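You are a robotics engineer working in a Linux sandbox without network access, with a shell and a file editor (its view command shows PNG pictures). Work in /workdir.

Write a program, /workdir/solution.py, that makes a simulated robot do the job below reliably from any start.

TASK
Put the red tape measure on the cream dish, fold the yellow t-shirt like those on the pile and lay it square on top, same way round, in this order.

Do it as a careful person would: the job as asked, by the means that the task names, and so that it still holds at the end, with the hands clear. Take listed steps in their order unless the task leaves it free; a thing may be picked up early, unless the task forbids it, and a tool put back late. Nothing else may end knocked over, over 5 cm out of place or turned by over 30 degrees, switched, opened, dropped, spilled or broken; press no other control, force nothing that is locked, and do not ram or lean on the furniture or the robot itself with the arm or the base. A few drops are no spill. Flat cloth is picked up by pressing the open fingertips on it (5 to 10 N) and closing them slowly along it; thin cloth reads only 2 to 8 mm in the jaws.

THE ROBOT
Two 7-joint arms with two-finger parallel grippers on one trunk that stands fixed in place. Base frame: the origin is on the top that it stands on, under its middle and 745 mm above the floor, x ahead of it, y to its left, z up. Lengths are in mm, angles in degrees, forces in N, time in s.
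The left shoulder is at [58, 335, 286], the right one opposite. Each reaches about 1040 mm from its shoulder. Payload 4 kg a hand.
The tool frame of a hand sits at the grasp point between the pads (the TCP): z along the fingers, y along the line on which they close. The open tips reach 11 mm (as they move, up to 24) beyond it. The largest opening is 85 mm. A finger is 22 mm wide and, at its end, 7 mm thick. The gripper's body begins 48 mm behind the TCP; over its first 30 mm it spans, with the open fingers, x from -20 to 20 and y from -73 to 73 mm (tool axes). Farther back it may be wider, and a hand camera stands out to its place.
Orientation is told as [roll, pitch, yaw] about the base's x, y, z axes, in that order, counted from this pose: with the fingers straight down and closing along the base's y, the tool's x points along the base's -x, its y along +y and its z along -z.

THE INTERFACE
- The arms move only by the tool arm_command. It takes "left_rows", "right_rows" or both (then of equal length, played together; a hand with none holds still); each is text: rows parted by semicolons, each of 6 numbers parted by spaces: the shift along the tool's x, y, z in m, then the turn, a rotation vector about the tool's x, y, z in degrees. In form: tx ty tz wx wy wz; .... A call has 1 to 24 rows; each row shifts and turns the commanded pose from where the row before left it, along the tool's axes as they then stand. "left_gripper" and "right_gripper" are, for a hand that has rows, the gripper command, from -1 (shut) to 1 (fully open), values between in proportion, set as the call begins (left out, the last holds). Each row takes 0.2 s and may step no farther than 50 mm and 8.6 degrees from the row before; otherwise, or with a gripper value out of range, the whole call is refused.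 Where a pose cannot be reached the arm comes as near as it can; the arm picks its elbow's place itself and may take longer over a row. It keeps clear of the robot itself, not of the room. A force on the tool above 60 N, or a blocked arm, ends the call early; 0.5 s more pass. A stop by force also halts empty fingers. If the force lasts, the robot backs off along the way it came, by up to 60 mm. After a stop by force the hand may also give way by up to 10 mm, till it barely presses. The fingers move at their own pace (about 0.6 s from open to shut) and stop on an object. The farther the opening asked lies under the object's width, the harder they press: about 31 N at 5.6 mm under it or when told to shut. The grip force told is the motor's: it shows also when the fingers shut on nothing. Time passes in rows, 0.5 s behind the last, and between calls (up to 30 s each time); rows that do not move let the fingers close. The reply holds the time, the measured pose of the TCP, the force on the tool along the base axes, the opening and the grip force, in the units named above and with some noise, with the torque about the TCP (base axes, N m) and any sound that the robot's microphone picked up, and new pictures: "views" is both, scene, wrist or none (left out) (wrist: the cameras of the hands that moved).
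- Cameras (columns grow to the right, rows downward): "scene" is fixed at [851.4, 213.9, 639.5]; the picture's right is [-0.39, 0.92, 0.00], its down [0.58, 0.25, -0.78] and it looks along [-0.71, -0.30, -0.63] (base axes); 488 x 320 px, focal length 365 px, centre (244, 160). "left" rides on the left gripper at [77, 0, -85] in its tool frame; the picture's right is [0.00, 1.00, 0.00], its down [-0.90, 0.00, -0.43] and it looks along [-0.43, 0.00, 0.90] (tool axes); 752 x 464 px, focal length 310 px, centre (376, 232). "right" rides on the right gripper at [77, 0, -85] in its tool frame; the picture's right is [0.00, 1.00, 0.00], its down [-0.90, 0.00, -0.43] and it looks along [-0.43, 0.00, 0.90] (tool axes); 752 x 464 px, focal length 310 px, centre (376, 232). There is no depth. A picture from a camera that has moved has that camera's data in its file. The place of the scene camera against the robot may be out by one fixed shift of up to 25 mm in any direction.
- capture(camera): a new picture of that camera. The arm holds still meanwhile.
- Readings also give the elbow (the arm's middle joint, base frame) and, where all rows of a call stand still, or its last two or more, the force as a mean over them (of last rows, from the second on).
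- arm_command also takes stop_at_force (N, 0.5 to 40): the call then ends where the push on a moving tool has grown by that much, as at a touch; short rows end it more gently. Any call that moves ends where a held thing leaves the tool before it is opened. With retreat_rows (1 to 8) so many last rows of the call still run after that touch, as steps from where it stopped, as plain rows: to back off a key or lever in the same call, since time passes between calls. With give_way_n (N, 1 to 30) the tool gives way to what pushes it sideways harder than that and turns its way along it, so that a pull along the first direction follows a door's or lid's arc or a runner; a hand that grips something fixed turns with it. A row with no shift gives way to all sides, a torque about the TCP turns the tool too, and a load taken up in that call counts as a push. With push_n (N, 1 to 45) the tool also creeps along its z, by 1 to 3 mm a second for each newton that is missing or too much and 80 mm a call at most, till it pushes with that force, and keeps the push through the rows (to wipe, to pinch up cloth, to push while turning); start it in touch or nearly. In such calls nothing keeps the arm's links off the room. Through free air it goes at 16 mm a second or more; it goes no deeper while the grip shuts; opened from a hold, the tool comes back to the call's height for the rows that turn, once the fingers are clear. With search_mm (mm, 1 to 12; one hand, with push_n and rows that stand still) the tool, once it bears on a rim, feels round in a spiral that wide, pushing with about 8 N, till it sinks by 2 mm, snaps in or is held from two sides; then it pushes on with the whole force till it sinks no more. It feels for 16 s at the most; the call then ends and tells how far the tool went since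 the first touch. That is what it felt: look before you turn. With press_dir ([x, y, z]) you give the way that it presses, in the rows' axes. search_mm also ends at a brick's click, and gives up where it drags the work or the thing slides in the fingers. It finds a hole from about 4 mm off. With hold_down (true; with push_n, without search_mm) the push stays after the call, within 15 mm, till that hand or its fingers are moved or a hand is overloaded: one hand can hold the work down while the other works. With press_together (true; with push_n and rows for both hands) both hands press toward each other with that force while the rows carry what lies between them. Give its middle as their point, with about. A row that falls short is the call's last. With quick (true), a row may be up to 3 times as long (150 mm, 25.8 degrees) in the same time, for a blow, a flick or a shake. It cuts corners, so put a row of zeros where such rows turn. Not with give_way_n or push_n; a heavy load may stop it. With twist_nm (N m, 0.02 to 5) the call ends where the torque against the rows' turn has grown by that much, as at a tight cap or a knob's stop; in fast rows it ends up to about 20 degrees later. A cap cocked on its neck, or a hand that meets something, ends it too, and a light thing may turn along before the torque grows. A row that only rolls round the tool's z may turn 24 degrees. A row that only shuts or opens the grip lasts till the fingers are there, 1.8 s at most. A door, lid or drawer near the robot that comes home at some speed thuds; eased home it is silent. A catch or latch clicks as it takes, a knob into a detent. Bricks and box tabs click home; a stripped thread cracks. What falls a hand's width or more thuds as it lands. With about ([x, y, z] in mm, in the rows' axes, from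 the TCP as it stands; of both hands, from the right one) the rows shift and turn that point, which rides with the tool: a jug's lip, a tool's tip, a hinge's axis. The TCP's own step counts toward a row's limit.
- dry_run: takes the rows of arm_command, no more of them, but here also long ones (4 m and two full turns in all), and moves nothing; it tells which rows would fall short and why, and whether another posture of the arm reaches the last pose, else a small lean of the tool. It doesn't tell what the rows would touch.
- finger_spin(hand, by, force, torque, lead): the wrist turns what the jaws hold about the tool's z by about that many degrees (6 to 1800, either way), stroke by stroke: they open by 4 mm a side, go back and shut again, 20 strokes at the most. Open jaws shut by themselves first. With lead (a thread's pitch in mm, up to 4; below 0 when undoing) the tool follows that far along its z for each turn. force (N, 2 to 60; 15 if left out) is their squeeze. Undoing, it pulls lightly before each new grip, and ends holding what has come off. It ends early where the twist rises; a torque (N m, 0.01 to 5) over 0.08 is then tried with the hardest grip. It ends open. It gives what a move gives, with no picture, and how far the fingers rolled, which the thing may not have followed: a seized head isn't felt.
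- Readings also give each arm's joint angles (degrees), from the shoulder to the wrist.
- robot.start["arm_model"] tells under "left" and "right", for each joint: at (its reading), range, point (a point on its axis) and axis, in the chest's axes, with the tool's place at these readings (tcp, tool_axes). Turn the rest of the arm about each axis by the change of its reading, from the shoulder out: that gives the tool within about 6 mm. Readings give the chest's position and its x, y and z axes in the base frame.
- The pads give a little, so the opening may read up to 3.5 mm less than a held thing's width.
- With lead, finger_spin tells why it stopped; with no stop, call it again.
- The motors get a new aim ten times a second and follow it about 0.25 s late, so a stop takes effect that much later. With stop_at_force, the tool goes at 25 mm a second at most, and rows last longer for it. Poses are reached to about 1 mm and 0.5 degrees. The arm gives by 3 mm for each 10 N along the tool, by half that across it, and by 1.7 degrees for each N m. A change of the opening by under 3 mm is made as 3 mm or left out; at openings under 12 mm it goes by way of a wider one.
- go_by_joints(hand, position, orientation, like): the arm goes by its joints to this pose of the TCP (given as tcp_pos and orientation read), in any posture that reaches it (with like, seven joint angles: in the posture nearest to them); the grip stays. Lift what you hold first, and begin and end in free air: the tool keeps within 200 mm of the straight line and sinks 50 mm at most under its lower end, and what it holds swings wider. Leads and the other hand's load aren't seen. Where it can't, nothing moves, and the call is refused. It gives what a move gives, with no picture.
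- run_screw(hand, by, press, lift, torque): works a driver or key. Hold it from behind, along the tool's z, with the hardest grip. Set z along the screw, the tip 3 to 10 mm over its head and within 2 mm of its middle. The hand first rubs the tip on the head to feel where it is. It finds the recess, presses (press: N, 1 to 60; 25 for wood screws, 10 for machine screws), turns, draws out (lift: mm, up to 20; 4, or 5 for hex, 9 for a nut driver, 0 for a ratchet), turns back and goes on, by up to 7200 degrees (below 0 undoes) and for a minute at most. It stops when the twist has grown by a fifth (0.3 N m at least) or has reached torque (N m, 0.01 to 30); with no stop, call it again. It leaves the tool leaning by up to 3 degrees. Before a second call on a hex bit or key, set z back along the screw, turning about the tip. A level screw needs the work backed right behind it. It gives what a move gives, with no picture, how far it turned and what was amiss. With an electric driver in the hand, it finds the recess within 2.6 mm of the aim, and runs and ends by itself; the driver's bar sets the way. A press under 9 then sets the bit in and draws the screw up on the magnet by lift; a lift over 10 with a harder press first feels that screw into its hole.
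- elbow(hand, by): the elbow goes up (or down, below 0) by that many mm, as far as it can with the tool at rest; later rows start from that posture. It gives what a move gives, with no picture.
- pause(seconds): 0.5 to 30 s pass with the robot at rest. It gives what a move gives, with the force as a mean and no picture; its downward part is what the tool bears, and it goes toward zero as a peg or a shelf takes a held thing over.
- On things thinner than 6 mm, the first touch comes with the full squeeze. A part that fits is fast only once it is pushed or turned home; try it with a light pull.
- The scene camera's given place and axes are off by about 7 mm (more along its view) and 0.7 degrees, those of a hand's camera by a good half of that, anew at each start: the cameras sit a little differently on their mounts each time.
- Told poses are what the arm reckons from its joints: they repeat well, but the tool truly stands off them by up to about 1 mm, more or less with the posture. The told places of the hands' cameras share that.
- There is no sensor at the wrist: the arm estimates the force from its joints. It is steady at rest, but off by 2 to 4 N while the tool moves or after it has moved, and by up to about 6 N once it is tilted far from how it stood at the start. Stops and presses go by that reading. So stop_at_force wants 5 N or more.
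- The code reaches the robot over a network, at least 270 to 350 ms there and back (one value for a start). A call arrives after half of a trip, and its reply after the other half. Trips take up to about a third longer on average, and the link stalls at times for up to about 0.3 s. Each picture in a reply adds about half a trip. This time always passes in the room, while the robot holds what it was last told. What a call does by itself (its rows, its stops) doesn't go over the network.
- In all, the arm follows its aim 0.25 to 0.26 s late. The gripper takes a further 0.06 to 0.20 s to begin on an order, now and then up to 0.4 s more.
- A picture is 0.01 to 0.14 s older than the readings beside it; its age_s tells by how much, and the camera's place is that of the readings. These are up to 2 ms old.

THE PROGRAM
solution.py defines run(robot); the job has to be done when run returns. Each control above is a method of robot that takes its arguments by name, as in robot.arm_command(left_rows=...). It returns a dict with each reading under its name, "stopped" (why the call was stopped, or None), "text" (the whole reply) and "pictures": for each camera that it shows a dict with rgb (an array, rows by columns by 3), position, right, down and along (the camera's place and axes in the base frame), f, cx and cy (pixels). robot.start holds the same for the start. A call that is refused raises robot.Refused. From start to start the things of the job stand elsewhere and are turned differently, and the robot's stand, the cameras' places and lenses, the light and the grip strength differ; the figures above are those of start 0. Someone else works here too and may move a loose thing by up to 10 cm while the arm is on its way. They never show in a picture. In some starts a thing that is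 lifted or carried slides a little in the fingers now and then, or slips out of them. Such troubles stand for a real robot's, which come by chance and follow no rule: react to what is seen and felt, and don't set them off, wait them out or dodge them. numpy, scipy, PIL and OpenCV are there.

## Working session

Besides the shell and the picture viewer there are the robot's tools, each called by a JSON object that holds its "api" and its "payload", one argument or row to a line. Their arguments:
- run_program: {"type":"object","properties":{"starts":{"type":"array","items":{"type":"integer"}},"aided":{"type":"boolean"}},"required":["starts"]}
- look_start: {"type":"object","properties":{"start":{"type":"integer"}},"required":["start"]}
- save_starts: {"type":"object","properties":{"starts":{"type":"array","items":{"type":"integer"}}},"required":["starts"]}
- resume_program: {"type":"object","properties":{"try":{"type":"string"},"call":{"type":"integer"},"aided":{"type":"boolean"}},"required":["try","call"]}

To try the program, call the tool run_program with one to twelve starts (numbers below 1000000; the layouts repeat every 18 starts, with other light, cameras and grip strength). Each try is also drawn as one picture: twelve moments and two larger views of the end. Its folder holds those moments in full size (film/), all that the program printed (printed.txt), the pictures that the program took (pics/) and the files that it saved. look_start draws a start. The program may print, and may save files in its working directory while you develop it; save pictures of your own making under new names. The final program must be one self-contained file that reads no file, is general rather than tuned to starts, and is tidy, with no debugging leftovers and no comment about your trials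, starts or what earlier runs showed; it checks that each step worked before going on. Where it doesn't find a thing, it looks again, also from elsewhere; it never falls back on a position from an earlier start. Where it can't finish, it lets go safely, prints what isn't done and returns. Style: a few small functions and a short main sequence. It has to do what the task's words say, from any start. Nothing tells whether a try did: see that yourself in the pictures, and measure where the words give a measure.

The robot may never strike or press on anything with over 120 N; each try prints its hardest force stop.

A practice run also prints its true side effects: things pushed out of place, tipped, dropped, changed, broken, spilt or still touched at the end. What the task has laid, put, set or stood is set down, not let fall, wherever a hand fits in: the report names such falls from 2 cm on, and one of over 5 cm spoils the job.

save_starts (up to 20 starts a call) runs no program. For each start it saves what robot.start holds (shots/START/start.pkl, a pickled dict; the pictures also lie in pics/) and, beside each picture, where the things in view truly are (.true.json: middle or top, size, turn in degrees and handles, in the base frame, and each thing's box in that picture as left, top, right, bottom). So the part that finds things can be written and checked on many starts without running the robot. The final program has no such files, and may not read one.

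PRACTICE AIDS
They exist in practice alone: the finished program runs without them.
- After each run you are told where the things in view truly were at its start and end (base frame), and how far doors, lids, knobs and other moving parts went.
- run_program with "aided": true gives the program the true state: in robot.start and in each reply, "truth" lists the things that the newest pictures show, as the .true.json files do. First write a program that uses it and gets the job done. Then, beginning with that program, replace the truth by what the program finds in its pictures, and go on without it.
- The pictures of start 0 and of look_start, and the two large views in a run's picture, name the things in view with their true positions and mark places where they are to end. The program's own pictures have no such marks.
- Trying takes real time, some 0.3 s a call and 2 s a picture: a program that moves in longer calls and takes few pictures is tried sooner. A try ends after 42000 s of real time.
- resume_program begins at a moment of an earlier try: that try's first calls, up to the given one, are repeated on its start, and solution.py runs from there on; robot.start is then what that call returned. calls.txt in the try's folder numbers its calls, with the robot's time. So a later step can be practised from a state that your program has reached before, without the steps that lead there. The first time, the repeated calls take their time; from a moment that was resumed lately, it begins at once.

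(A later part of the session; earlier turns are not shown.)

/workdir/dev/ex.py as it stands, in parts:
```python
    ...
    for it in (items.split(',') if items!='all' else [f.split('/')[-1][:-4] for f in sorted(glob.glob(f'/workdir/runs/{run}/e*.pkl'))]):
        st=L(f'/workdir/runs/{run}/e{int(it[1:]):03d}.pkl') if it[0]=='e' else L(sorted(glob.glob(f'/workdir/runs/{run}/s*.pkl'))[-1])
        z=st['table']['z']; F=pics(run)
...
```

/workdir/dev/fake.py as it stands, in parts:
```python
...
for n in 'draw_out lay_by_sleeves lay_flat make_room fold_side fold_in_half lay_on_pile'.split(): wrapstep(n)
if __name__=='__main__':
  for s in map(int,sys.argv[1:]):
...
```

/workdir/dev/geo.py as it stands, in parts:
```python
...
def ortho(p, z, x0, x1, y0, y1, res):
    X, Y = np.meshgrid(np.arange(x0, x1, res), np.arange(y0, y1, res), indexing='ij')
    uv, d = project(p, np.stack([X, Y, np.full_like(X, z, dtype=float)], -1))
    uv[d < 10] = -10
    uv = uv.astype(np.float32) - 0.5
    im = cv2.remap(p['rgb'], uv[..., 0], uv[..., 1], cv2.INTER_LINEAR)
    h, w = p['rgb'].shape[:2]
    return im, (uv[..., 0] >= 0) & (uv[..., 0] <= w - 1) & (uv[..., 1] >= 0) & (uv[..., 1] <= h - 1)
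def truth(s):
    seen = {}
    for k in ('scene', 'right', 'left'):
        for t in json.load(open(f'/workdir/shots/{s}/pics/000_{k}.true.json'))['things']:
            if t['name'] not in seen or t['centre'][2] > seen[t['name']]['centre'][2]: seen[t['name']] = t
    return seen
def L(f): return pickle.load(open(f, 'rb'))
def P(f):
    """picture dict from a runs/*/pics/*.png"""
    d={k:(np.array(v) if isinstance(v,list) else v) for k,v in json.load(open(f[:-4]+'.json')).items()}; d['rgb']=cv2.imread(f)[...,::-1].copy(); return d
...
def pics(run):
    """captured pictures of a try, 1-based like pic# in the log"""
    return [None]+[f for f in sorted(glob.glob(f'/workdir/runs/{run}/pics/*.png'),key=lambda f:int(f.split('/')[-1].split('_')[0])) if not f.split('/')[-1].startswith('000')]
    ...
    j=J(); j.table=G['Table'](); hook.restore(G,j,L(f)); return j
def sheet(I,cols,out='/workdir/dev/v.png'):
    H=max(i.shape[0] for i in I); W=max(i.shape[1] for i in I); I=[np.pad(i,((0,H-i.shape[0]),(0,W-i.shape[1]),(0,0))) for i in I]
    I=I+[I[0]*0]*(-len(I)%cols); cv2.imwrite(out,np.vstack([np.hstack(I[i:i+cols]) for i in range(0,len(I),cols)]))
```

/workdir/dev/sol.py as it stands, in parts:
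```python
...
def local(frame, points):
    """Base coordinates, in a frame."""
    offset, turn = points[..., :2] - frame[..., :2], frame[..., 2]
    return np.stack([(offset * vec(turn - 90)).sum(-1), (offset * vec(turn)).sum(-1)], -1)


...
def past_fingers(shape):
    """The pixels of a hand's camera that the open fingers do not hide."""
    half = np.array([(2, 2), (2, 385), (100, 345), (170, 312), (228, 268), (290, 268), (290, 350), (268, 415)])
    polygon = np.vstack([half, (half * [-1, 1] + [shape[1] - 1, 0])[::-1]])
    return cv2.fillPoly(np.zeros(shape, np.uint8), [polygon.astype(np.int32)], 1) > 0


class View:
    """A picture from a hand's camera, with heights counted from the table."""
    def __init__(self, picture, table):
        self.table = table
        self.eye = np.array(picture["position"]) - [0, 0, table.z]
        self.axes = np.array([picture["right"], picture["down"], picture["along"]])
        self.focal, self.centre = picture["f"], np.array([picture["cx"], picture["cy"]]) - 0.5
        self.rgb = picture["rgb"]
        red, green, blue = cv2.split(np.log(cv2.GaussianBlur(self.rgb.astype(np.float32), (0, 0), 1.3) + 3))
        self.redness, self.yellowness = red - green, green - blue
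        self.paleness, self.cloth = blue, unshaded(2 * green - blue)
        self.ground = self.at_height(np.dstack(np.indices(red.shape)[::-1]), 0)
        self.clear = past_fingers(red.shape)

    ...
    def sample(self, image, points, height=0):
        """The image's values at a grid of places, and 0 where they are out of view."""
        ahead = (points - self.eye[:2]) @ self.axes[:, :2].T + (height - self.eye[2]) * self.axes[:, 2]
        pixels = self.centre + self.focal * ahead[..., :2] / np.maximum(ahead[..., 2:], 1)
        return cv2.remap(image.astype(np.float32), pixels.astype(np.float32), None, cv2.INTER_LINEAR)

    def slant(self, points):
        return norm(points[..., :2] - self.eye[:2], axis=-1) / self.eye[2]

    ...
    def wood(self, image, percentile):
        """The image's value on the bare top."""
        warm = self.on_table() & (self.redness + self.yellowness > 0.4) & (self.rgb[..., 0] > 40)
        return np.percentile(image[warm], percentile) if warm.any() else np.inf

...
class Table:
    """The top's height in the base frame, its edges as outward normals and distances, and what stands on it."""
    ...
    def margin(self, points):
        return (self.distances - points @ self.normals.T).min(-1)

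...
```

```bash
cd /workdir; cat dev/c.sh; bash dev/c.sh 025_start10 67 84; bash dev/c.sh 025_start0 57 74; grep -n "site" runs/025_start10/log.txt | head
```

```text
# c.sh run from to : call lines
awk -v a=$2 -v b=$3 '/^  [0-9]+ /{n=$1} n>=a && n<=b' /workdir/runs/$1/log.txt | cut -c1-${4:-200}
  67 pic#23 left
-> found tape measure [40, 189] err [-3, -6]
-> site tail_need [376, -254, 120] 0.0
-> site hem_out_need [-14, -323, 0] 2.9
-> site flat_need [396, 154, 248] 13.7
-> site tail_need [376, -214, 120] 0.0
-> site hem_out_need [-14, -323, 0] 2.9
-> site flat_need [392, 162, 249] 13.6
-> parking [37, 194] [37, 194]
== unfold call 67 t=162 real=186
-> site tail_need [376, -254, 120] 0.0
  68 t=167  l:[320,420,343][0,0,180] F[0,-1,0] w85.3 q[34,-9,46,10] r:[99,-109,211][0,0,-128] F[1,-2,0] w85.3 q[40,-4,-37,-24] 
  69 pic#24 right
  70 t=170  r:[113,-114,26][1,-10,-128] F[0,-1,2] w50.3 q[56,35,-23,-52] 
  71 t=172  r:[113,-114,25][1,-9,-128] F[0,-2,7] w50.3 q[56,35,-22,-52] push_n 
  72 t=173  r:[119,-120,26][2,-9,-128] F[3,-2,8] w34.3 q[55,34,-22,-52] push_n 
  73 t=175  r:[126,-125,27][2,-9,-129] F[2,-1,12] w17.7 q[55,34,-21,-51] push_n 
  74 t=176  r:[132,-129,28][3,-9,-129] F[1,-1,7] w3.7 q[55,34,-20,-51] push_n 
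  75 t=180  r:[191,69,484][0,0,-175] F[2,-1,0] w3.7 q[54,20,-33,-76] 
  76 t=184  r:[376,-255,202][0,0,-175] F[1,-1,-1] w3.7 q[5,10,-9,-10] 
  77 t=188  l:[191,67,212][0,0,135] F[2,1,-2] w85.3 q[62,5,-2,-18] 
  78 pic#25 left
  79 t=193  l:[332,605,209][0,0,-151] F[1,0,0] w85.3 q[-4,24,58,41] 
  80 t=197 go_by_joints l:[332,606,209][0,0,-151] F[2,-1,1] w85.3 q[-29,18,22,25] 
  81 pic#26 left
Setback: the cloth's edge is not where it was
  82 t=200  l:[320,420,342][0,0,180] F[2,2,-1] w85.3 q[-11,-5,8,19] r:[240,-120,441][0,0,-175] F[1,-2,0] w3.7 q[20,-4,-26,-41] 
  83 t=203  r:[240,-121,112][0,0,-175] F[1,-1,2] w3.7 q[29,18,-25,-59] 
  84 t=207  r:[242,-120,55][1,-3,-175] F[2,-2,7] w3.7 q[33,28,-18,-63] stop_at_force STOP stopped in row 2 (right hand): the force on the tool changed by as much as was asked; the commanded pose now l
  57 pic#22 left
-> found dish [477, 499] err [-3, -7]
== unfold call 57 t=142 real=174
-> site tail_need [110, -63, 20] 0.0
  58 t=149  l:[331,430,339][0,0,-176] F[2,3,-1] w85.3 q[-47,-2,-25,18] r:[319,-65,217][0,0,-38] F[0,-1,1] w84.8 q[37,15,-11,92] 
  59 t=150  l:[320,421,338][0,0,179] F[2,2,-1] w85.3 q[-47,-4,-25,23] r:[316,-29,205][0,0,-24] F[0,-1,1] w84.8 q[40,19,-12,101] 
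  60 pic#23 right
  61 t=153  r:[311,-38,23][-1,0,-24] F[0,-1,2] w50.0 q[44,38,-7,96] 
  62 t=155  r:[310,-38,20][-1,0,-24] F[0,-1,3] w50.0 q[44,39,-7,95] push_n 
  63 t=156  r:[307,-45,21][-2,0,-24] F[1,0,8] w33.6 q[44,38,-7,95] push_n 
  64 t=157  r:[304,-51,23][-2,0,-24] F[0,1,9] w16.4 q[44,38,-7,96] push_n 
  65 t=159  r:[301,-59,23][-3,0,-24] F[0,0,6] w2.7 q[44,38,-7,95] push_n 
  66 t=164  r:[458,62,478][6,8,-94] F[-2,-1,-1] w2.7 q[43,32,-3,40] 
  67 t=168  r:[110,-62,198][0,0,-96] F[0,-1,0] w2.7 q[66,4,-15,3] 
  68 t=172  l:[459,64,207][0,0,135] F[0,3,1] w85.3 q[7,35,-43,-10] 
  69 t=174 go_by_joints l:[459,64,206][0,0,135] F[-1,2,-1] w85.3 q[23,30,-17,3] 
  70 pic#24 left
  71 t=178  l:[662,477,207][0,0,162] F[0,0,1] w85.3 q[-16,48,-6,30] 
  72 pic#25 left
Setback: the cloth's edge is not where it was
  73 t=183  l:[319,419,336][0,0,180] F[1,1,0] w85.3 q[-24,-5,-5,20] r:[330,91,436][0,0,-95] F[0,-2,0] w2.7 q[56,28,-2,27] 
  74 t=185  r:[329,92,107][0,0,-95] F[0,-1,0] w2.7 q[56,38,-2,26] 
83:-> site tail_need [376, -254, 120] 0.0
84:-> site hem_out_need [-14, -323, 0] 2.9
85:-> site flat_need [396, 154, 248] 13.7
86:-> site tail_need [376, -214, 120] 0.0
87:-> site hem_out_need [-14, -323, 0] 2.9
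88:-> site flat_need [392, 162, 249] 13.6
91:-> site tail_need [376, -254, 120] 0.0
120:-> site tail_need [376, -254, 120] 0.0
150:-> site tail_need [376, -254, 120] 0.0
178:-> site tail_need [376, -254, 120] 0.0
```

```bash
cd /workdir; ls runs/025_start3 | head -40; python3 - <<'E'
import sys; sys.path.insert(0,'dev')
from geo import *
import os
print(sorted(os.listdir('shots')))
for s in range(18):
    try: t=truth(s)
    except Exception as e: print(s,e); continue
    print(s,{k:(np.round(v['centre']).astype(int).tolist()) for k,v in t.items()})
print(json.dumps(truth(0),indent=0)[:3000].replace('\n',' '))
E
```

```text
calls.txt
e022.pkl
e085.pkl
e104.pkl
e119.pkl
e134.pkl
e148.pkl
film
film.png
log.txt
pics
printed.txt
s000_survey.pkl
s032_move_tape.pkl
s046_slide_dish.pkl
s054_slide_dish.pkl
s056_unfold.pkl
s075_lay_by_sleeves.pkl
s085_lay_flat.pkl
s104_fold_side.pkl
s104_make_room.pkl
s119_fold_side.pkl
s119_make_room.pkl
s134_fold_in_half.pkl
s134_make_room.pkl
s148_lay_on_pile.pkl
s165_slide_dish.pkl
s174_slide_dish.pkl
s183_slide_dish.pkl
solution.py
['0', '1', '10', '11', '12', '13', '14', '15', '16', '17', '2', '3', '4', '5', '6', '7', '8', '9']
0 {'red tape measure': [476, 21, 5], 'cream dish': [348, 204, 7], 'yellow t-shirt': [255, -157, 20], 'folded yellow t-shirt': [689, 294, 43]}
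1 {'red tape measure': [450, 95, 4], 'cream dish': [339, 229, 6], 'yellow t-shirt': [207, -80, 19], 'folded yellow t-shirt': [603, 283, 42]}
2 {'red tape measure': [329, 73, 2], 'cream dish': [439, 384, 4], 'yellow t-shirt': [206, -153, 17], 'folded yellow t-shirt': [628, 214, 40], 'shallow palm tray': [455, 630, 14]}
3 {'red tape measure': [372, -95, 8], 'cream dish': [353, 138, 10], 'yellow t-shirt': [199, -105, 24], 'folded yellow t-shirt': [557, 324, 46]}
4 {'red tape measure': [351, 433, 7], 'cream dish': [312, 270, 8], 'yellow t-shirt': [143, -129, 22], 'folded yellow t-shirt': [606, 319, 45], 'shallow palm tray': [301, 655, 19]}
5 {'red tape measure': [218, 134, 10], 'cream dish': [326, 53, 12], 'yellow t-shirt': [121, -114, 25], 'folded yellow t-shirt': [446, 302, 48]}
6 {'red tape measure': [431, 170, 7], 'cream dish': [391, 440, 8], 'yellow t-shirt': [258, -141, 22], 'folded yellow t-shirt': [732, 282, 45], 'shallow palm tray': [528, 661, 19]}
7 {'red tape measure': [139, 54, 8], 'cream dish': [38, 175, 10], 'yellow t-shirt': [206, -114, 24]}
8 {'red tape measure': [540, 144, 6], 'cream dish': [327, 413, 8], 'yellow t-shirt': [210, -1, 22], 'folded yellow t-shirt': [636, 299, 45]}
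9 {'red tape measure': [401, 179, 10], 'cream dish': [253, 258, 11], 'yellow t-shirt': [257, -137, 25], 'folded yellow t-shirt': [530, 435, 48]}
10 {'red tape measure': [226, 211, 9], 'cream dish': [38, 201, 11], 'yellow t-shirt': [223, -185, 25], 'folded yellow t-shirt': [283, 410, 48]}
11 {'red tape measure': [388, -2, 3], 'cream dish': [330, 186, 4], 'yellow t-shirt': [182, -80, 18], 'folded yellow t-shirt': [587, 361, 41]}
12 {'red tape measure': [339, 34, 7], 'cream dish': [219, 361, 8], 'yellow t-shirt': [241, -99, 22], 'folded yellow t-shirt': [601, 249, 45], 'shallow palm tray': [367, 653, 19]}
13 {'red tape measure': [363, 380, 3], 'cream dish': [345, 124, 5], 'yellow t-shirt': [159, -57, 18], 'folded yellow t-shirt': [623, 371, 41], 'shallow palm tray': [346, 711, 15]}
14 {'red tape measure': [442, 143, 5], 'cream dish': [334, 482, 6], 'yellow t-shirt': [119, -135, 20], 'folded yellow t-shirt': [565, 365, 43], 'shallow palm tray': [291, 698, 17]}
15 {'red tape measure': [295, 275, 1], 'cream dish': [311, 460, 2], 'yellow t-shirt': [130, -78, 16], 'folded yellow t-shirt': [668, 324, 39], 'shallow palm tray': [425, 704, 13]}
16 {'red tape measure': [385, 259, 5], 'cream dish': [330, 417, 7], 'yellow t-shirt': [137, -94, 21], 'shallow palm tray': [389, 721, 18], 'folded yellow t-shirt': [613, 334, 44]}
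17 {'red tape measure': [94, -175, 8], 'cream dish': [504, -161, 10], 'yellow t-shirt': [200, 107, 24], 'folded yellow t-shirt': [190, -509, 47], 'shallow palm tray': [615, -548, 21]}
{ "red tape measure": { "name": "red tape measure", "centre": [ 476.0, 21.0, 5.0 ], "size": [ 59.0, 52.0, 20.0 ], "yaw": -172.0, "tilt": 0, "foot_top_z": [ -5.0, 15.0 ], "box": [ 217, 260, 244, 288 ] }, "cream dish": { "name": "cream dish", "centre": [ 348.0, 204.0, 7.0 ], "size": [ 112.0, 109.0, 23.0 ], "yaw": 157.0, "tilt": 0, "foot_top_z": [ -5.0, 18.0 ], "box": [ 310, 230, 366, 277 ] }, "yellow t-shirt": { "name": "yellow t-shirt", "centre": [ 255.0, -157.0, 20.0 ], "corners": [ [ 303.0, -32.0, 2.0 ], [ 141.0, -166.0, 2.0 ], [ 263.0, -274.0, 0.0 ], [ 351.0, -187.0, 26.0 ] ], "top_z": 68.0, "own_corners": [ [ 254.0, -138.0, -4.0 ], [ 213.0, -191.0, -4.0 ], [ 188.0, -225.0, 0.0 ], [ 299.0, -69.0, -4.0 ] ], "lies_open": 0.24, "neck": [ 148.0, -200.0, -4.0 ], "box": [ 162, 143, 243, 212 ] }, "folded yellow t-shirt": { "name": "folded yellow t-shirt", "centre": [ 689.0, 294.0, 43.0 ], "corners": [ [ 821.0, 266.0, 43.0 ], [ 690.0, 424.0, 49.0 ], [ 560.0, 290.0, 50.0 ], [ 723.0, 165.0, 44.0 ] ], "top_z": 54.0 } }
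```

```bash
cd /workdir; cat > dev/mos.py <<'E'
# mos.py cols res runs... : survey mosaic (least slant) with table edges
import sys; sys.path.insert(0,'/workdir/dev')
from sol import *
from geo import *
def mosaic(run,res,n=8,h=0):
    st=L(sorted(glob.glob(f'/workdir/runs/{run}/s*.pkl'))[1]); z=st['table']['z']
    X=np.dstack(np.mgrid[-250:1000:res,-900:1000:res]); best=np.full(X.shape[:2],9.); im=np.zeros((*best.shape,3),np.uint8)
    for f in pics(run)[1:n+1]:
        p=P(f); o,ok=ortho(p,z+h,-250,1000,-900,1000,res); m,_=ortho(dict(p,rgb=past_fingers(p['rgb'].shape[:2]).astype(np.uint8)),z+h,-250,1000,-900,1000,res)
        s=norm(X-p['position'][:2],axis=-1)/p['position'][2]; b=(m>0)&(s<best); im[b]=o[b]; best[b]=s[b]
    t=Table(); vars(t).update(st['table']); im=(255*(im[...,::-1]/255)**0.8).astype(np.uint8).copy(); im[np.abs(t.margin(X))<res/2]=(255,0,255)
    return im,X,st
if __name__=='__main__':
    I=[]
    for run in sys.argv[3:]:
        run=run.replace('_','_start'); im=mosaic(run,float(sys.argv[2]))[0]; cv2.putText(im,run,(3,12),0,0.42,(0,255,0),1); I.append(im)
    sheet(I,int(sys.argv[1]))
E
ls -d runs/02[345]*; python3 dev/mos.py 3 4 025_0 025_3 025_5 025_7 025_10 025_17 025_9 024_11 025_2
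```

```text
runs/023_start3
runs/023_start7
runs/024_start0
runs/024_start1
runs/024_start10
runs/024_start11
runs/024_start13
runs/024_start15
runs/024_start17
runs/024_start2
runs/024_start3
runs/024_start4
runs/024_start5
runs/024_start7
runs/025_start0
runs/025_start10
runs/025_start15
runs/025_start17
runs/025_start2
runs/025_start3
runs/025_start5
runs/025_start6
runs/025_start7
runs/025_start9
```

View /workdir/dev/v.png

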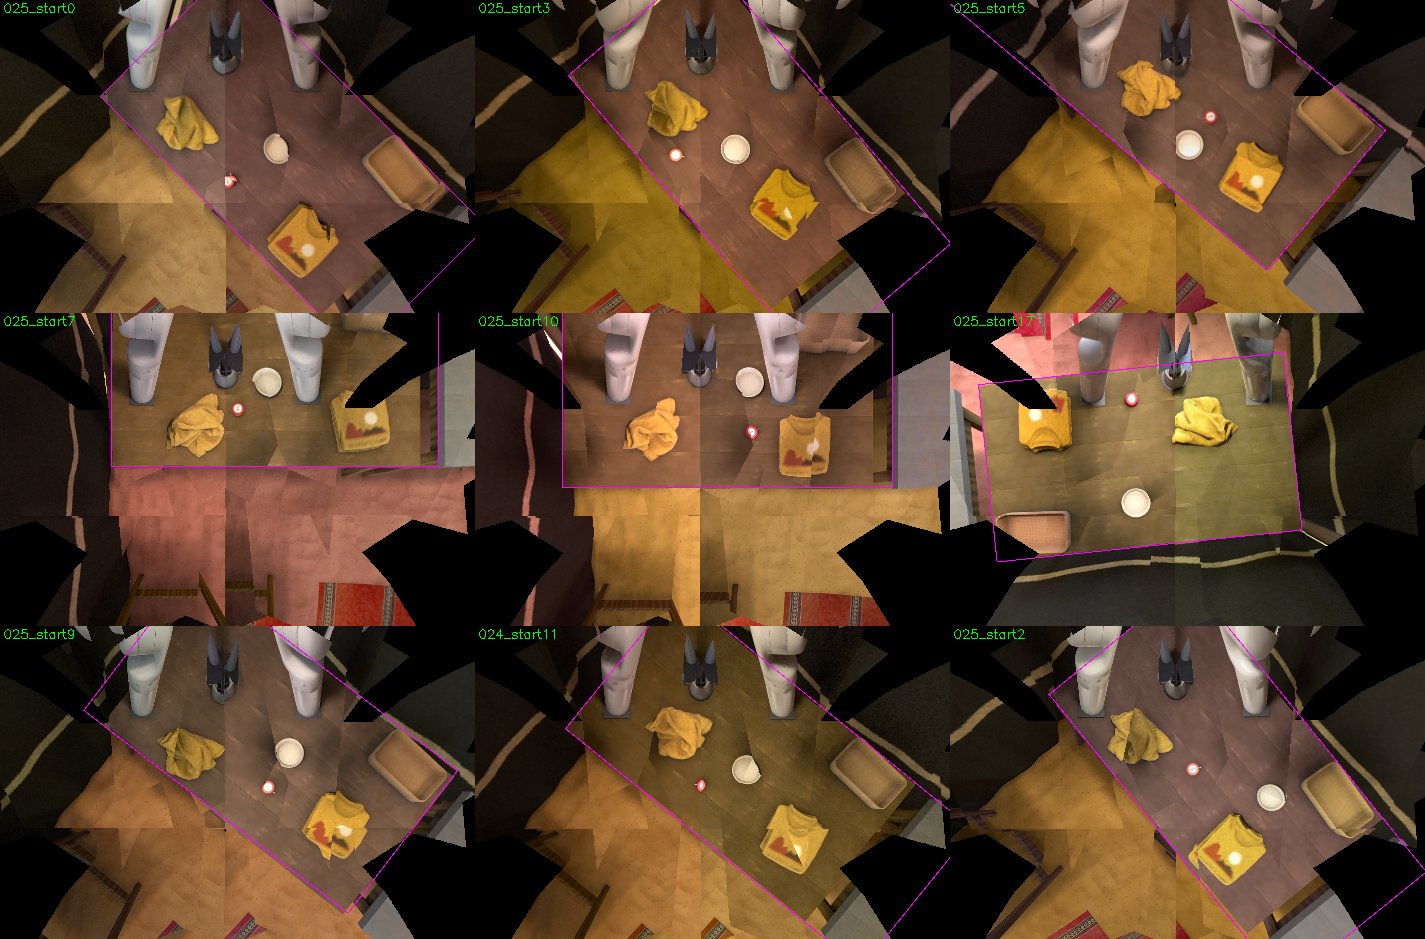

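```bash
cd /workdir; python3 dev/ex.py 6 2.6 025_3:e85 025_9:e98 025_15:e74 025_17:e112 025_2:e155,e172,e192 025_5:e133,e158,e178 025_6:e120,e138,e157,e175 025_9:e163,e194 025_17:e161,e178
```

```text
(no output)
```

View /workdir/dev/v.png

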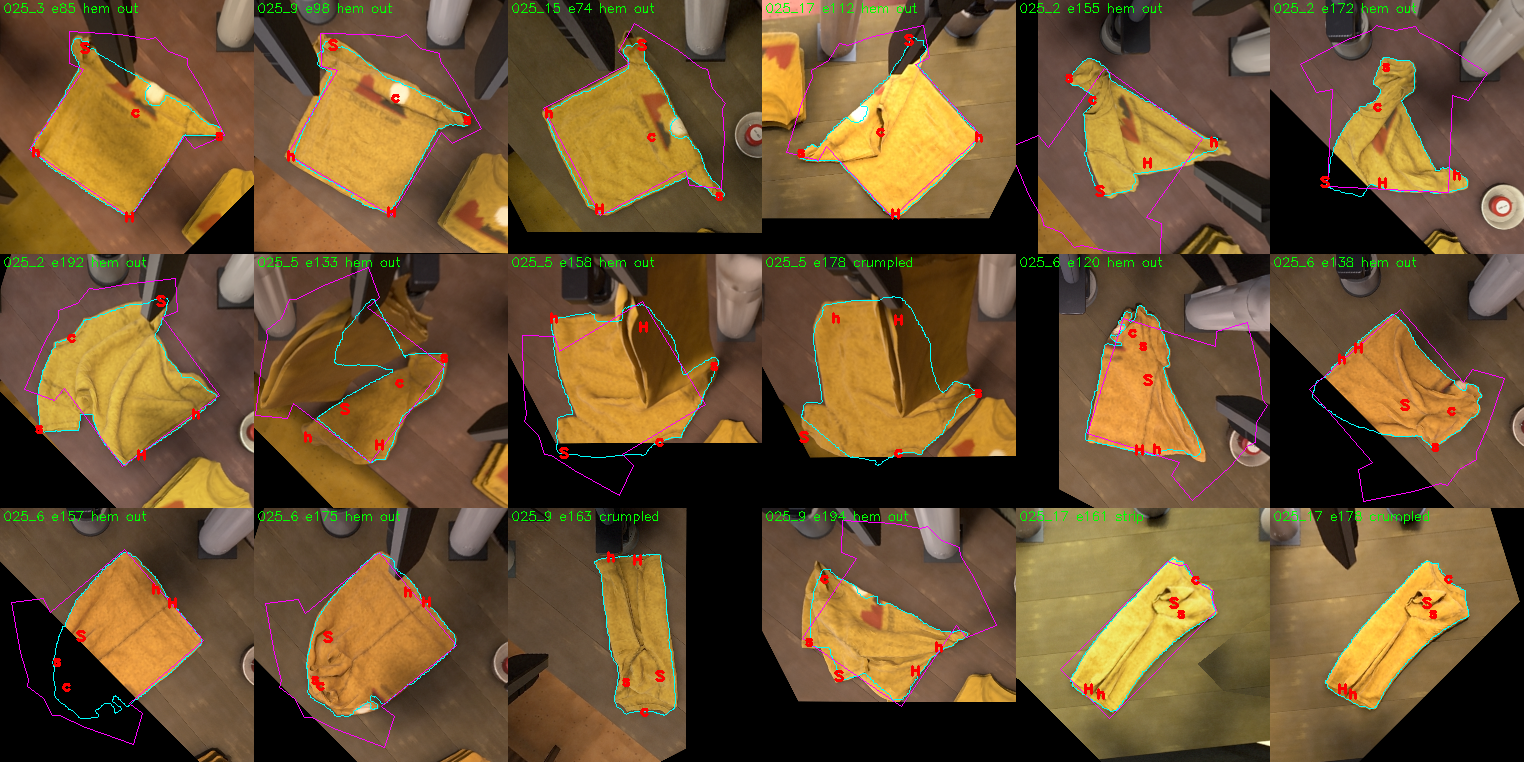

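```bash
cd /workdir; bash dev/c.sh 025_start5 86 98 230; echo; bash dev/c.sh 025_start6 62 71 260; echo; bash dev/c.sh 025_start3 75 82 260
```

```text
  86 t=214  r:[189,106,485][-2,1,-175] F[0,1,-2] w3.2 q[70,22,-8,-71] 
  87 t=217  r:[376,-214,203][0,0,-175] F[1,0,-2] w3.2 q[27,11,9,-12] 
  88 t=220  l:[188,107,214][0,0,135] F[2,0,0] w85.2 q[13,2,-47,-17] 
  89 pic#28 left
  90 t=226  l:[408,460,212][0,0,-130] F[1,0,0] w85.2 q[-26,15,-7,-31] 
  91 pic#29 left
  92 t=229  l:[410,421,34][2,0,-130] F[2,0,12] w51.2 q[-20,34,-5,-38] 
  93 t=231  l:[409,421,30][2,0,-130] F[2,-1,5] w50.4 q[-19,35,-4,-39] push_n 
  94 t=232  l:[414,417,29][2,0,-130] F[0,1,7] w33.6 q[-18,35,-4,-40] push_n 
  95 t=234  l:[420,412,32][2,0,-130] F[-3,4,12] w22.0 q[-18,35,-5,-40] push_n 
  96 t=235  l:[426,411,37][4,1,-130] F[-1,5,8] w0.0 q[-19,34,-6,-39] push_n STOP stopped in row 2 (left hand): the held thing left the tool; the commanded pose is now the measured one
Setback: stopped in row 2 (left hand): the held thing left the tool; the commanded pose is now the measured one
  97 t=238  l:[321,420,342][0,0,-180] F[0,0,-1] w0.0 q[-35,-4,-14,21] r:[269,30,444][0,0,-175] F[1,0,-2] w3.2 q[55,15,-7,-56] 
  98 t=240  r:[269,30,113][0,0,-175] F[1,1,-1] w3.2 q[56,29,-5,-58] 

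  62 pic#22 left
  63 t=152  l:[289,47,25][-1,0,31] F[-2,1,-2] w50.0 q[40,37,-14,76] 
  64 t=154  l:[291,45,21][-2,0,31] F[-1,1,7] w51.1 q[41,37,-13,76] push_n 
  65 t=155  l:[295,37,22][-3,0,31] F[-2,-1,11] w35.3 q[41,37,-13,76] push_n 
  66 t=157  l:[299,31,24][-3,0,31] F[-2,0,9] w18.9 q[41,37,-14,75] push_n 
  67 t=158  l:[302,27,25][-4,0,31] F[-4,3,9] w3.5 q[41,37,-13,75] push_n 
== lay_by_sleeves call 67 t=158 real=596
-> site hem_out_need [204, 354, 300] 0.0
  68 t=165  l:[508,110,350][1,0,180] F[-2,0,-1] w3.1 q[30,26,8,-23] r:[280,-115,384][0,0,-154] F[0,1,0] w3.5 q[33,-1,-11,-19] 
  69 t=167  l:[536,99,385][0,0,-150] F[-2,2,-2] w3.1 q[32,32,14,-51] r:[258,-60,390][0,0,-150] F[2,2,0] w3.5 q[38,3,-16,-24] 
  70 t=171  l:[613,147,390][1,0,-150] F[-2,0,-1] w0.0 q[22,42,14,-45] r:[178,-105,390][0,0,-150] F[0,0,1] w3.5 q[39,-8,-18,-28] stop_at_force STOP stopped in row 18 (left hand): the held thing left the tool; the commanded pose is now the measured one
Setback: a hand has lost its hold
  71 t=176  l:[320,419,340][0,0,-180] F[-1,0,-2] w0.0 q[2,-6,19,17] r:[331,90,441][0,0,-150] F[0,0,-1] w3.5 q[50,29,-18,-32] 

  75 t=180  l:[302,47,25][-4,0,54] F[-1,3,8] w2.3 q[44,36,-8,57] push_n 
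== lay_by_sleeves call 75 t=180 real=773
-> site hem_out_need [74, 187, 330] 0.0
  76 t=186  l:[460,136,353][0,0,-152] F[1,2,-1] w2.0 q[34,18,11,-50] r:[362,-174,385][0,0,-126] F[0,-1,-2] w2.6 q[15,4,-13,26] 
  77 t=187  l:[491,129,388][0,0,-121] F[0,0,-1] w2.0 q[35,23,17,-79] r:[324,-150,391][0,0,-120] F[1,-1,-2] w2.6 q[18,1,-16,25] 
  78 t=191  l:[519,180,391][0,0,-121] F[-2,0,-1] w2.0 q[28,24,18,-72] r:[294,-199,392][0,0,-120] F[0,2,-1] w2.6 q[15,-6,-12,33] stop_at_force STOP stopped in row 14 (right hand): the force on the tool changed by as much as was asked; the commanded pose now lie
  79 t=196  l:[326,288,29][-1,-8,-121] F[0,1,0] w2.0 q[0,32,-1,-41] r:[109,-77,29][0,-7,-120] F[1,-1,2] w2.6 q[68,33,-12,-32] 
  80 t=197  l:[326,289,28][-1,-8,-121] F[0,2,-1] w28.1 q[0,32,-1,-40] r:[110,-77,29][0,-7,-121] F[-1,0,-1] w28.1 q[68,33,-12,-33] 
  81 t=199  l:[287,311,128][-1,-8,-120] F[0,0,1] w28.1 q[0,11,5,-45] r:[72,-55,129][-5,-6,-120] F[-1,0,-2] w28.1 q[58,17,-27,-26] 
  82 t=203  l:[320,419,342][0,0,180] F[-1,1,-1] w85.1 q[1,-5,18,17] r:[335,33,352][0,0,-135] F[-2,-1,-1] w85.1 q[43,20,-14,-12] 
```

```bash
cd /workdir; grep -h -A4 "== lay_by_sleeves" runs/025_*/log.txt | grep stop_at | python3 -c "
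import sys,re,numpy as np
for l in sys.stdin:
    m=re.findall(r'[lr]:\[(-?\d+),(-?\d+)',l); p=np.array(m,float); print(round(np.linalg.norm(p[0]-p[1])),re.findall(r'w[\d.]+',l),l[l.find('STOP'):][:70].strip() if 'STOP' in l else '')"; R=300 python3 dev/ex.py 4 1.6 025_3:e104,e119,e134,e148 025_15:e94,e111,e126,e155 025_9:e118,e134,e148,e163 025_17:e132,e147,e161
```

```text
462 ['w2.3', 'w2.7'] STOP stopped in row 15 (right hand): the force on the tool changed by
434 ['w3.5', 'w2.4'] STOP stopped in row 13 (left hand): the force on the tool changed by a
443 ['w2.9', 'w3.2'] STOP stopped in row 15 (right hand): the force on the tool changed by
441 ['w2.0', 'w2.6'] STOP stopped in row 14 (right hand): the force on the tool changed by
503 ['w0.0', 'w3.5'] STOP stopped in row 18 (left hand): the held thing left the tool; the
431 ['w3.1', 'w4.9'] STOP stopped in row 20 (left hand): the force on the tool changed by a
438 ['w2.3', 'w2.9'] STOP stopped in row 14 (right hand): the force on the tool changed by
429 ['w2.0', 'w1.7'] STOP stopped in row 13 (right hand): the force on the tool changed by
```

View /workdir/dev/v.png

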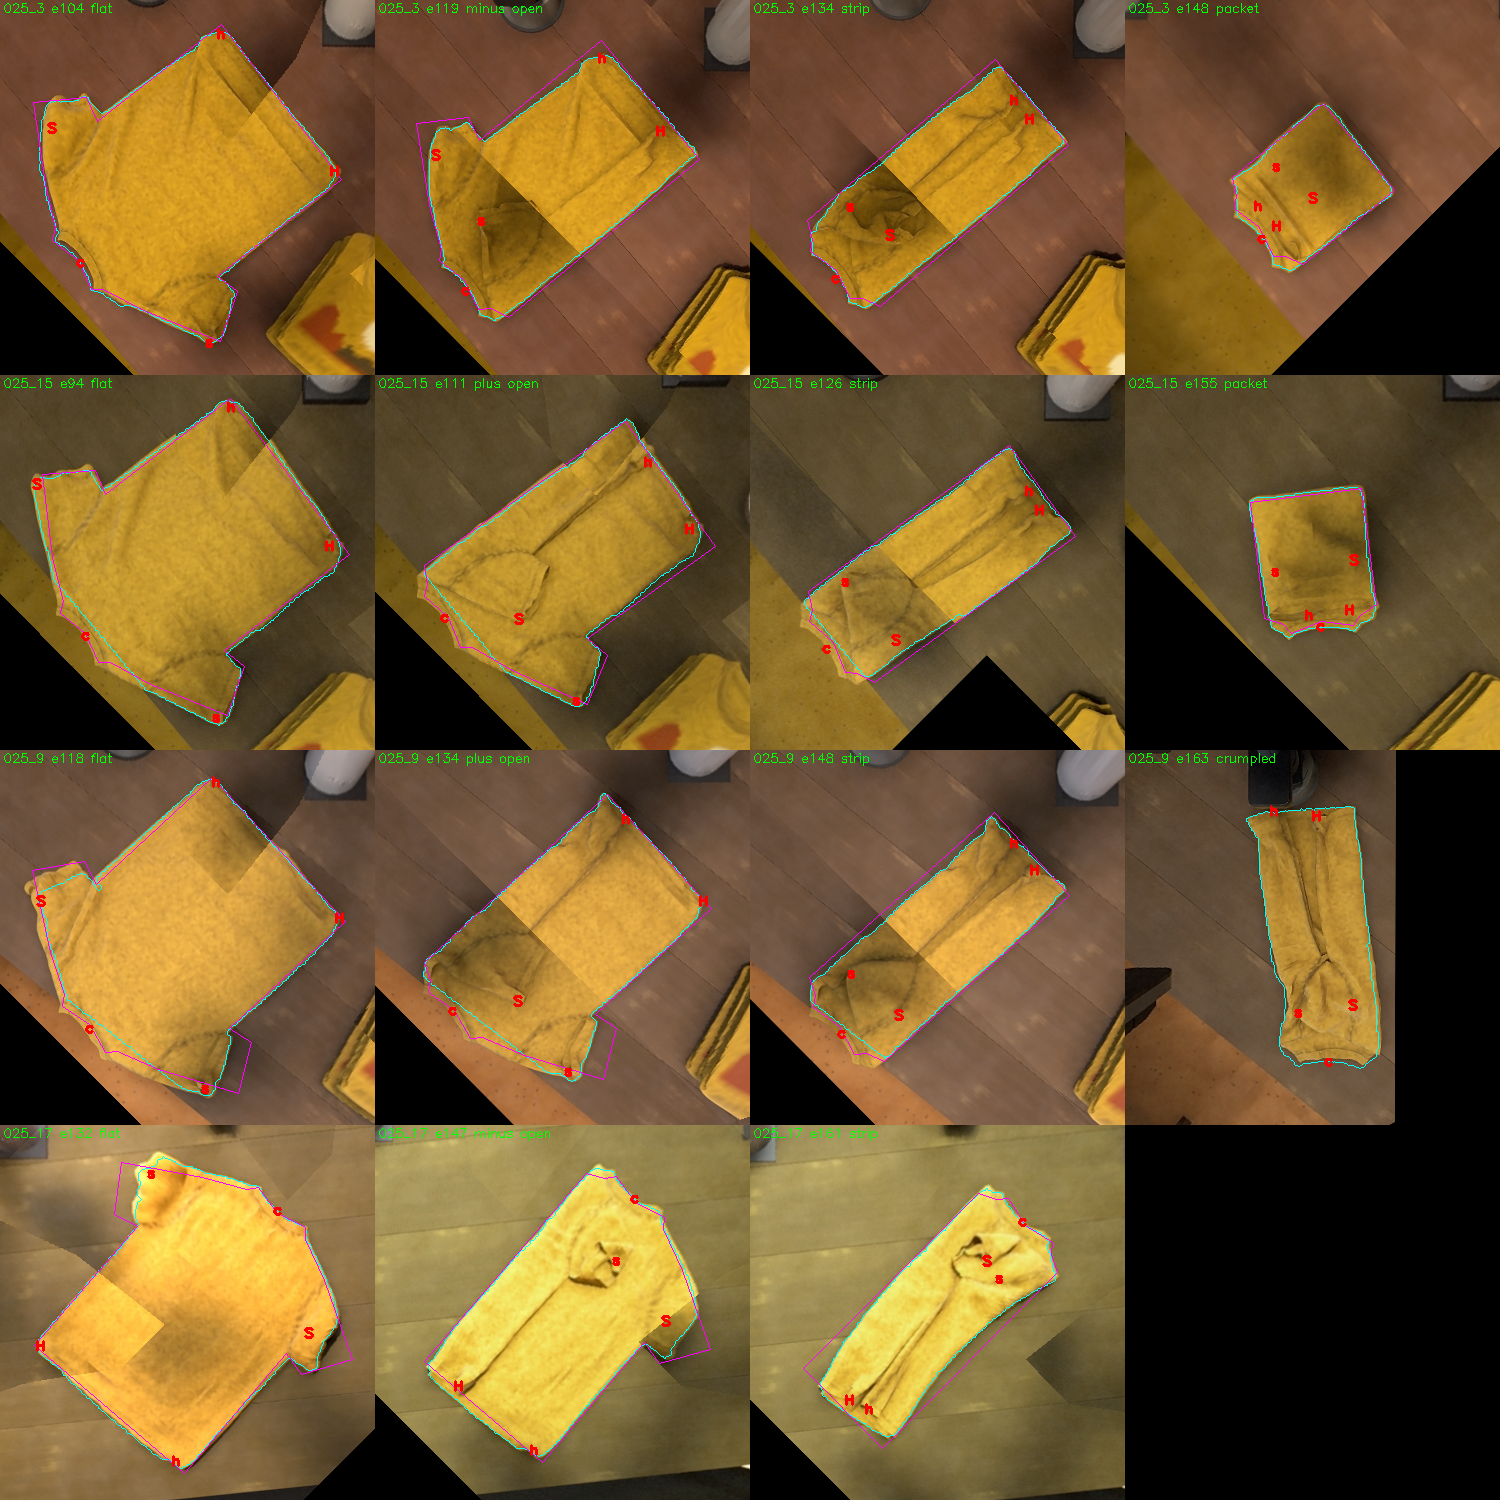

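```bash
cd /workdir; cat > dev/wd.py <<'E'
# wd.py run e1,e2,.. : x extents at several y of each examine result, in the frame of the first
import sys; sys.path.insert(0,'/workdir/dev')
from sol import *
from geo import *
for a in sys.argv[1:]:
    run,items=a.split(':'); run=run.replace('_','_start'); fr=None
    for it in items.split(','):
        stage,f,ol=L(f'/workdir/runs/{run}/e{int(it):03d}.pkl')['shirt'][:3]
        if fr is None: fr=f
        x,y=local(fr,ol).T
        print(run,it,stage,*[f'{Y}:[{x[m].min():.0f},{x[m].max():.0f}]' for Y in (60,112,200,280,365,410) if (m:=abs(y-Y)<3).any()],'y %.0f..%.0f'%(y.min(),y.max()))
E
python3 dev/wd.py 025_17:132,147,161 025_3:104,119,134,148 025_15:94,111,126 025_9:118,134,148; bash dev/c.sh 025_start17 147 158 200; grep -n "shirt\|site" runs/025_start9/log.txt | tail -8
```

```text
025_start17 132 flat 60:[-165,197] 112:[-190,208] 200:[-163,155] 280:[-158,159] 365:[-156,158] 410:[-153,159] y -1..435
025_start17 147 minus open 60:[-168,88] 112:[-198,83] 200:[-157,87] 280:[-155,88] 365:[-156,86] 410:[-153,82] y -3..439
025_start17 161 strip 60:[-100,81] 112:[-80,83] 200:[-66,90] 280:[-61,90] 365:[-70,81] 410:[-63,74] y -8..424
025_start3 104 flat 60:[-165,163] 112:[-218,238] 200:[-161,160] 280:[-159,158] 365:[-153,155] 410:[-153,151] y 0..431
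025_start3 119 minus open 60:[-146,79] 112:[-206,77] 200:[-160,76] 280:[-159,73] 365:[-156,70] 410:[-157,66] y 9..444
025_start3 134 strip 60:[-79,79] 112:[-93,78] 200:[-91,78] 280:[-95,74] 365:[-94,71] 410:[-97,65] y 9..442
025_start3 148 packet 60:[-92,80] 112:[-96,80] 200:[-102,82] y 5..233
025_start15 94 flat 60:[-183,188] 112:[-239,246] 200:[-164,163] 280:[-162,164] 365:[-160,161] 410:[-162,151] y 24..434
025_start15 111 plus open 60:[-77,188] 112:[-77,245] 200:[-76,162] 280:[-75,164] 365:[-75,161] 410:[-75,152] y 25..438
025_start15 126 strip 60:[-85,77] 112:[-87,76] 200:[-84,84] 280:[-80,94] 365:[-81,94] 410:[-82,88] y 25..441
025_start9 118 flat 60:[-153,194] 112:[-204,202] 200:[-165,159] 280:[-164,161] 365:[-163,160] 410:[-162,152] y 12..427
025_start9 134 plus open 60:[-81,191] 112:[-84,203] 200:[-83,159] 280:[-82,161] 365:[-83,161] 410:[-86,151] y 11..426
025_start9 148 strip 60:[-86,79] 112:[-87,79] 200:[-85,80] 280:[-82,82] 365:[-83,80] 410:[-90,77] y 10..433
  147 pic#41 left
-> shirt minus open [208, 112, -41] agree 0.93 hem 14.4 area 105 open 0.7 pic#41 [[-135,419],[24,421],[-36,102],[-161,125]]
== make_room call 147 t=380 real=1760
== fold_side call 147 t=380 real=1760
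  148 t=386  l:[422,186,212][0,0,139] F[0,-3,-1] w84.8 q[14,18,-10,15] r:[586,-10,209][0,0,139] F[0,0,1] w85.3 q[36,47,12,-67] 
  149 pic#42 left
  150 pic#43 right
  151 t=389  l:[452,161,26][2,0,139] F[-1,-1,-1] w42.1 q[17,41,-8,12] r:[584,-14,26][2,0,139] F[1,1,1] w41.6 q[36,58,10,-66] 
  152 t=391  l:[452,160,22][2,0,139] F[-2,-2,6] w42.4 q[16,41,-8,12] r:[584,-14,22][2,0,139] F[1,1,3] w42.1 q[36,59,10,-66] push_n 
  153 t=393  l:[446,152,24][2,0,139] F[0,-1,8] w20.8 q[17,41,-8,12] r:[578,-21,24][2,0,140] F[3,2,6] w20.8 q[36,58,10,-65] push_n 
  154 t=394  l:[441,145,24][4,0,140] F[3,1,11] w4.1 q[16,41,-10,12] r:[571,-28,24][4,0,140] F[0,2,6] w2.7 q[36,58,11,-65] push_n 
  155 t=398  l:[284,24,33][0,0,140] F[5,-4,-1] w4.1 q[50,36,-4,-19] r:[500,-107,33][0,0,139] F[-4,4,3] w2.7 q[32,45,9,-59] 
  156 t=400  l:[284,24,33][0,0,140] F[-1,-4,-2] w28.1 q[51,36,-4,-19] r:[500,-107,33][0,-1,139] F[0,1,2] w28.1 q[32,45,9,-58] 
  157 t=402  l:[251,-5,130][0,0,140] F[1,-2,-2] w28.1 q[55,24,-6,-23] r:[472,-141,132][0,0,139] F[-1,1,-1] w28.1 q[32,31,11,-58] 
  158 t=406  l:[292,40,350][0,0,135] F[0,-1,-2] w85.3 q[46,8,-6,-7] r:[321,-419,342][0,0,180] F[-1,1,0] w85.3 q[2,-6,19,16] 
129:-> site flat_need [476, -94, 130] 5.5
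150:-> shirt flat [483, -78, 133] agree 0.79 hem 4.0 area 133 open 0.93 pic#35 [[-147,424],[147,420],[201,78],[-198,88]]
169:-> shirt plus open [487, -75, 133] agree 0.85 hem 10.6 area 100 open 0.69 pic#39 [[-40,420],[140,421],[196,80],[57,96]]
186:-> shirt strip [473, -81, 132] agree 0.96 hem 18.2 area 66 open 0.46 pic#43 [[-32,415],[22,409],[-49,82],[50,93]]
203:-> shirt crumpled [211, 395, -84] agree 0.00 hem 17.8 area 64 open 0.46 pic#47 
205:-> site tail_need [593, 33, 140] 0.0
227:-> site hem_out_need [78, 259, 334] 0.2
239:-> shirt hem out [54, 328, -34] agree 0.00 hem 10.8 area 68 open 0.5 pic#52 [[-150,245],[-134,333],[137,420],[24,453]]
```

```bash
cd /workdir; for d in runs/025_*; do echo -n "$(basename $d) "; grep -B1 "found" $d/log.txt | grep -v '^--' | python3 -c "
import sys,re
o=[]
for l in sys.stdin:
    if 'pic#' in l: h=l.split()[-1][0]
    elif m:=re.search(r'found (\w).*err (\[.*\])',l): o.append(h+m[1]+m[2].replace(' ',''))
print(*o[:12])"; done; grep "NOTE" runs/025_start7/log.txt | cut -c1-420 | head -7
```

```text
025_start0 lp[-9,0] ld[-6,-2] lt[-2,6] ld[-5,4] lt[-3,7] ld[-4,4] lt[-2,5] ld[-5,4] ld[-3,-7]
025_start10 lp[0,-6] ld[-2,-5] lt[1,-7] ld[-2,-6] lt[1,-8] rd[0,-5] rt[2,-7] ld[-2,-6] lt[-3,-6]
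025_start15 lp[-2,1] ld[0,-2] lt[2,3] ld[-2,-3] lt[3,3] ld[0,-1] lt[2,2] lp[-4,1]
025_start17 rp[5,0] rd[1,0] rt[3,0] rd[2,-1] rt[3,2] rd[2,0] rt[4,2] rd[1,-1] rt[5,-2] rd[1,-1] rd[1,-2]
025_start2 lp[-8,-3] ld[-6,-2] lt[-5,0] ld[-6,-3] lt[-5,1] ld[-6,-4] lt[-6,-6]
025_start3 lp[-7,-3] ld[-5,2] lt[-5,-2] ld[-4,1] lt[-6,-2] ld[-6,1] lt[-6,-1] ld[-4,1] ld[-5,-4] lp[-7,-2] ld[-1,-8] ld[-2,-7]
025_start5 lp[0,2] ld[6,1] lt[4,5] ld[6,0] lt[3,5] rd[-1,-6] lt[5,3] rd[0,-5] rt[-4,0] rd[-2,-6] ld[1,2]
025_start6 lp[-5,-2] ld[-1,-3] lt[-1,1] ld[0,-3] lt[-1,2] ld[-2,-2] lt[-2,3]
025_start7 lp[-2,-3] ld[2,0] lt[3,1] ld[2,0] lt[4,1] ld[2,-1] lt[4,0] ld[2,-1] lt[1,0] ld[2,0] ld[1,-2] ld[1,-1]
025_start9 lp[1,-6] ld[3,-10] lt[0,-10] ld[4,-10] lt[1,-9] ld[3,-9] lt[-1,-10] ld[4,-9] ld[8,-5] ld[8,0]
  76 t=190  r:[101,217,31][-3,-8,-147] F[0,-1,2] w60.0 q[79,52,-4,-44]  NOTE right hand out of reach, approached as far as the arm can: row 12 (row 12: the arm would meet the robot's body; short by 5.0 mm and 3.0 degrees)
  89 t=223  r:[92,212,93][-5,-2,-147] F[-2,-2,1] w60.0 q[75,44,-15,-57]  NOTE right hand out of reach, approached as far as the arm can: row 5 (row 5: the arm would meet the robot's body; short by 15.0 mm and 2.0 degrees)
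  98 t=245  r:[90,212,92][-5,-2,-147] F[-2,0,2] w60.0 q[82,42,-4,-50]  NOTE right hand out of reach, approached as far as the arm can: row 5 (row 5: the arm would meet the robot's body; short by 15.0 mm and 2.0 degrees)
  106 t=266  r:[89,213,100][-7,-2,-147] F[-2,0,0] w60.0 q[80,41,-6,-51]  NOTE right hand out of reach, approached as far as the arm can: row 5 (row 5: the arm would meet the robot's body; short by 21.0 mm and 3.0 degrees)
  112 t=278  r:[88,-49,70][1,0,-116] F[-1,-1,4] w50.0 q[76,24,-11,-36]  NOTE right hand out of reach, approached as far as the arm can: row 5 (row 5: the arm would meet the robot's body; short by 18.0 mm and 0.0 degrees)
  122 t=296  r:[89,-48,66][1,0,-125] F[-1,0,3] w50.0 q[75,25,-13,-48]  NOTE right hand out of reach, approached as far as the arm can: row 5 (row 5: the arm would meet the robot's body; short by 14.0 mm and 0.0 degrees)
  132 t=314  r:[88,-48,68][1,0,-125] F[-1,0,1] w50.0 q[73,25,-16,-52]  NOTE right hand out of reach, approached as far as the arm can: row 5 (row 5: the arm would meet the robot's body; short by 16.0 mm and 0.0 degrees)
```

```bash
cd /workdir; cat > dev/t5.py <<'E'
import sys; sys.path.insert(0,'/workdir/dev')
from sol import *
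from geo import *
from mos import mosaic
I=[]
for run in sys.argv[1:]:
    run=run.replace('_','_start'); im,X,st=mosaic(run,5.0); t=Table(); vars(t).update(st['table'])
    views=[View(P(f),t) for f in pics(run)[1:9]]
    vals=[]
    for v in views:
        lv=v.cloth-v.wood(v.cloth,12); seen=(v.sample(v.clear,X)>0.9)&(v.slant(X)<1.3)
        vals.append(np.where(seen,v.sample(lv,X),9))
    m=np.min(vals,0); m[m==9]=0; m[t.margin(X)<0]=0
    o=cv2.applyColorMap(np.clip(m*255,0,255).astype(np.uint8),cv2.COLORMAP_JET); o[m==0]=im[m==0]//2
    cv2.putText(o,run,(3,12),0,0.42,(0,255,0),1); I.append(o)
sheet(I,4)
E
python3 dev/t5.py 025_0 025_3 025_5 025_7 025_10 025_17 025_9 024_11 025_2 024_1 024_4 024_13
```

```text
(no output)
```

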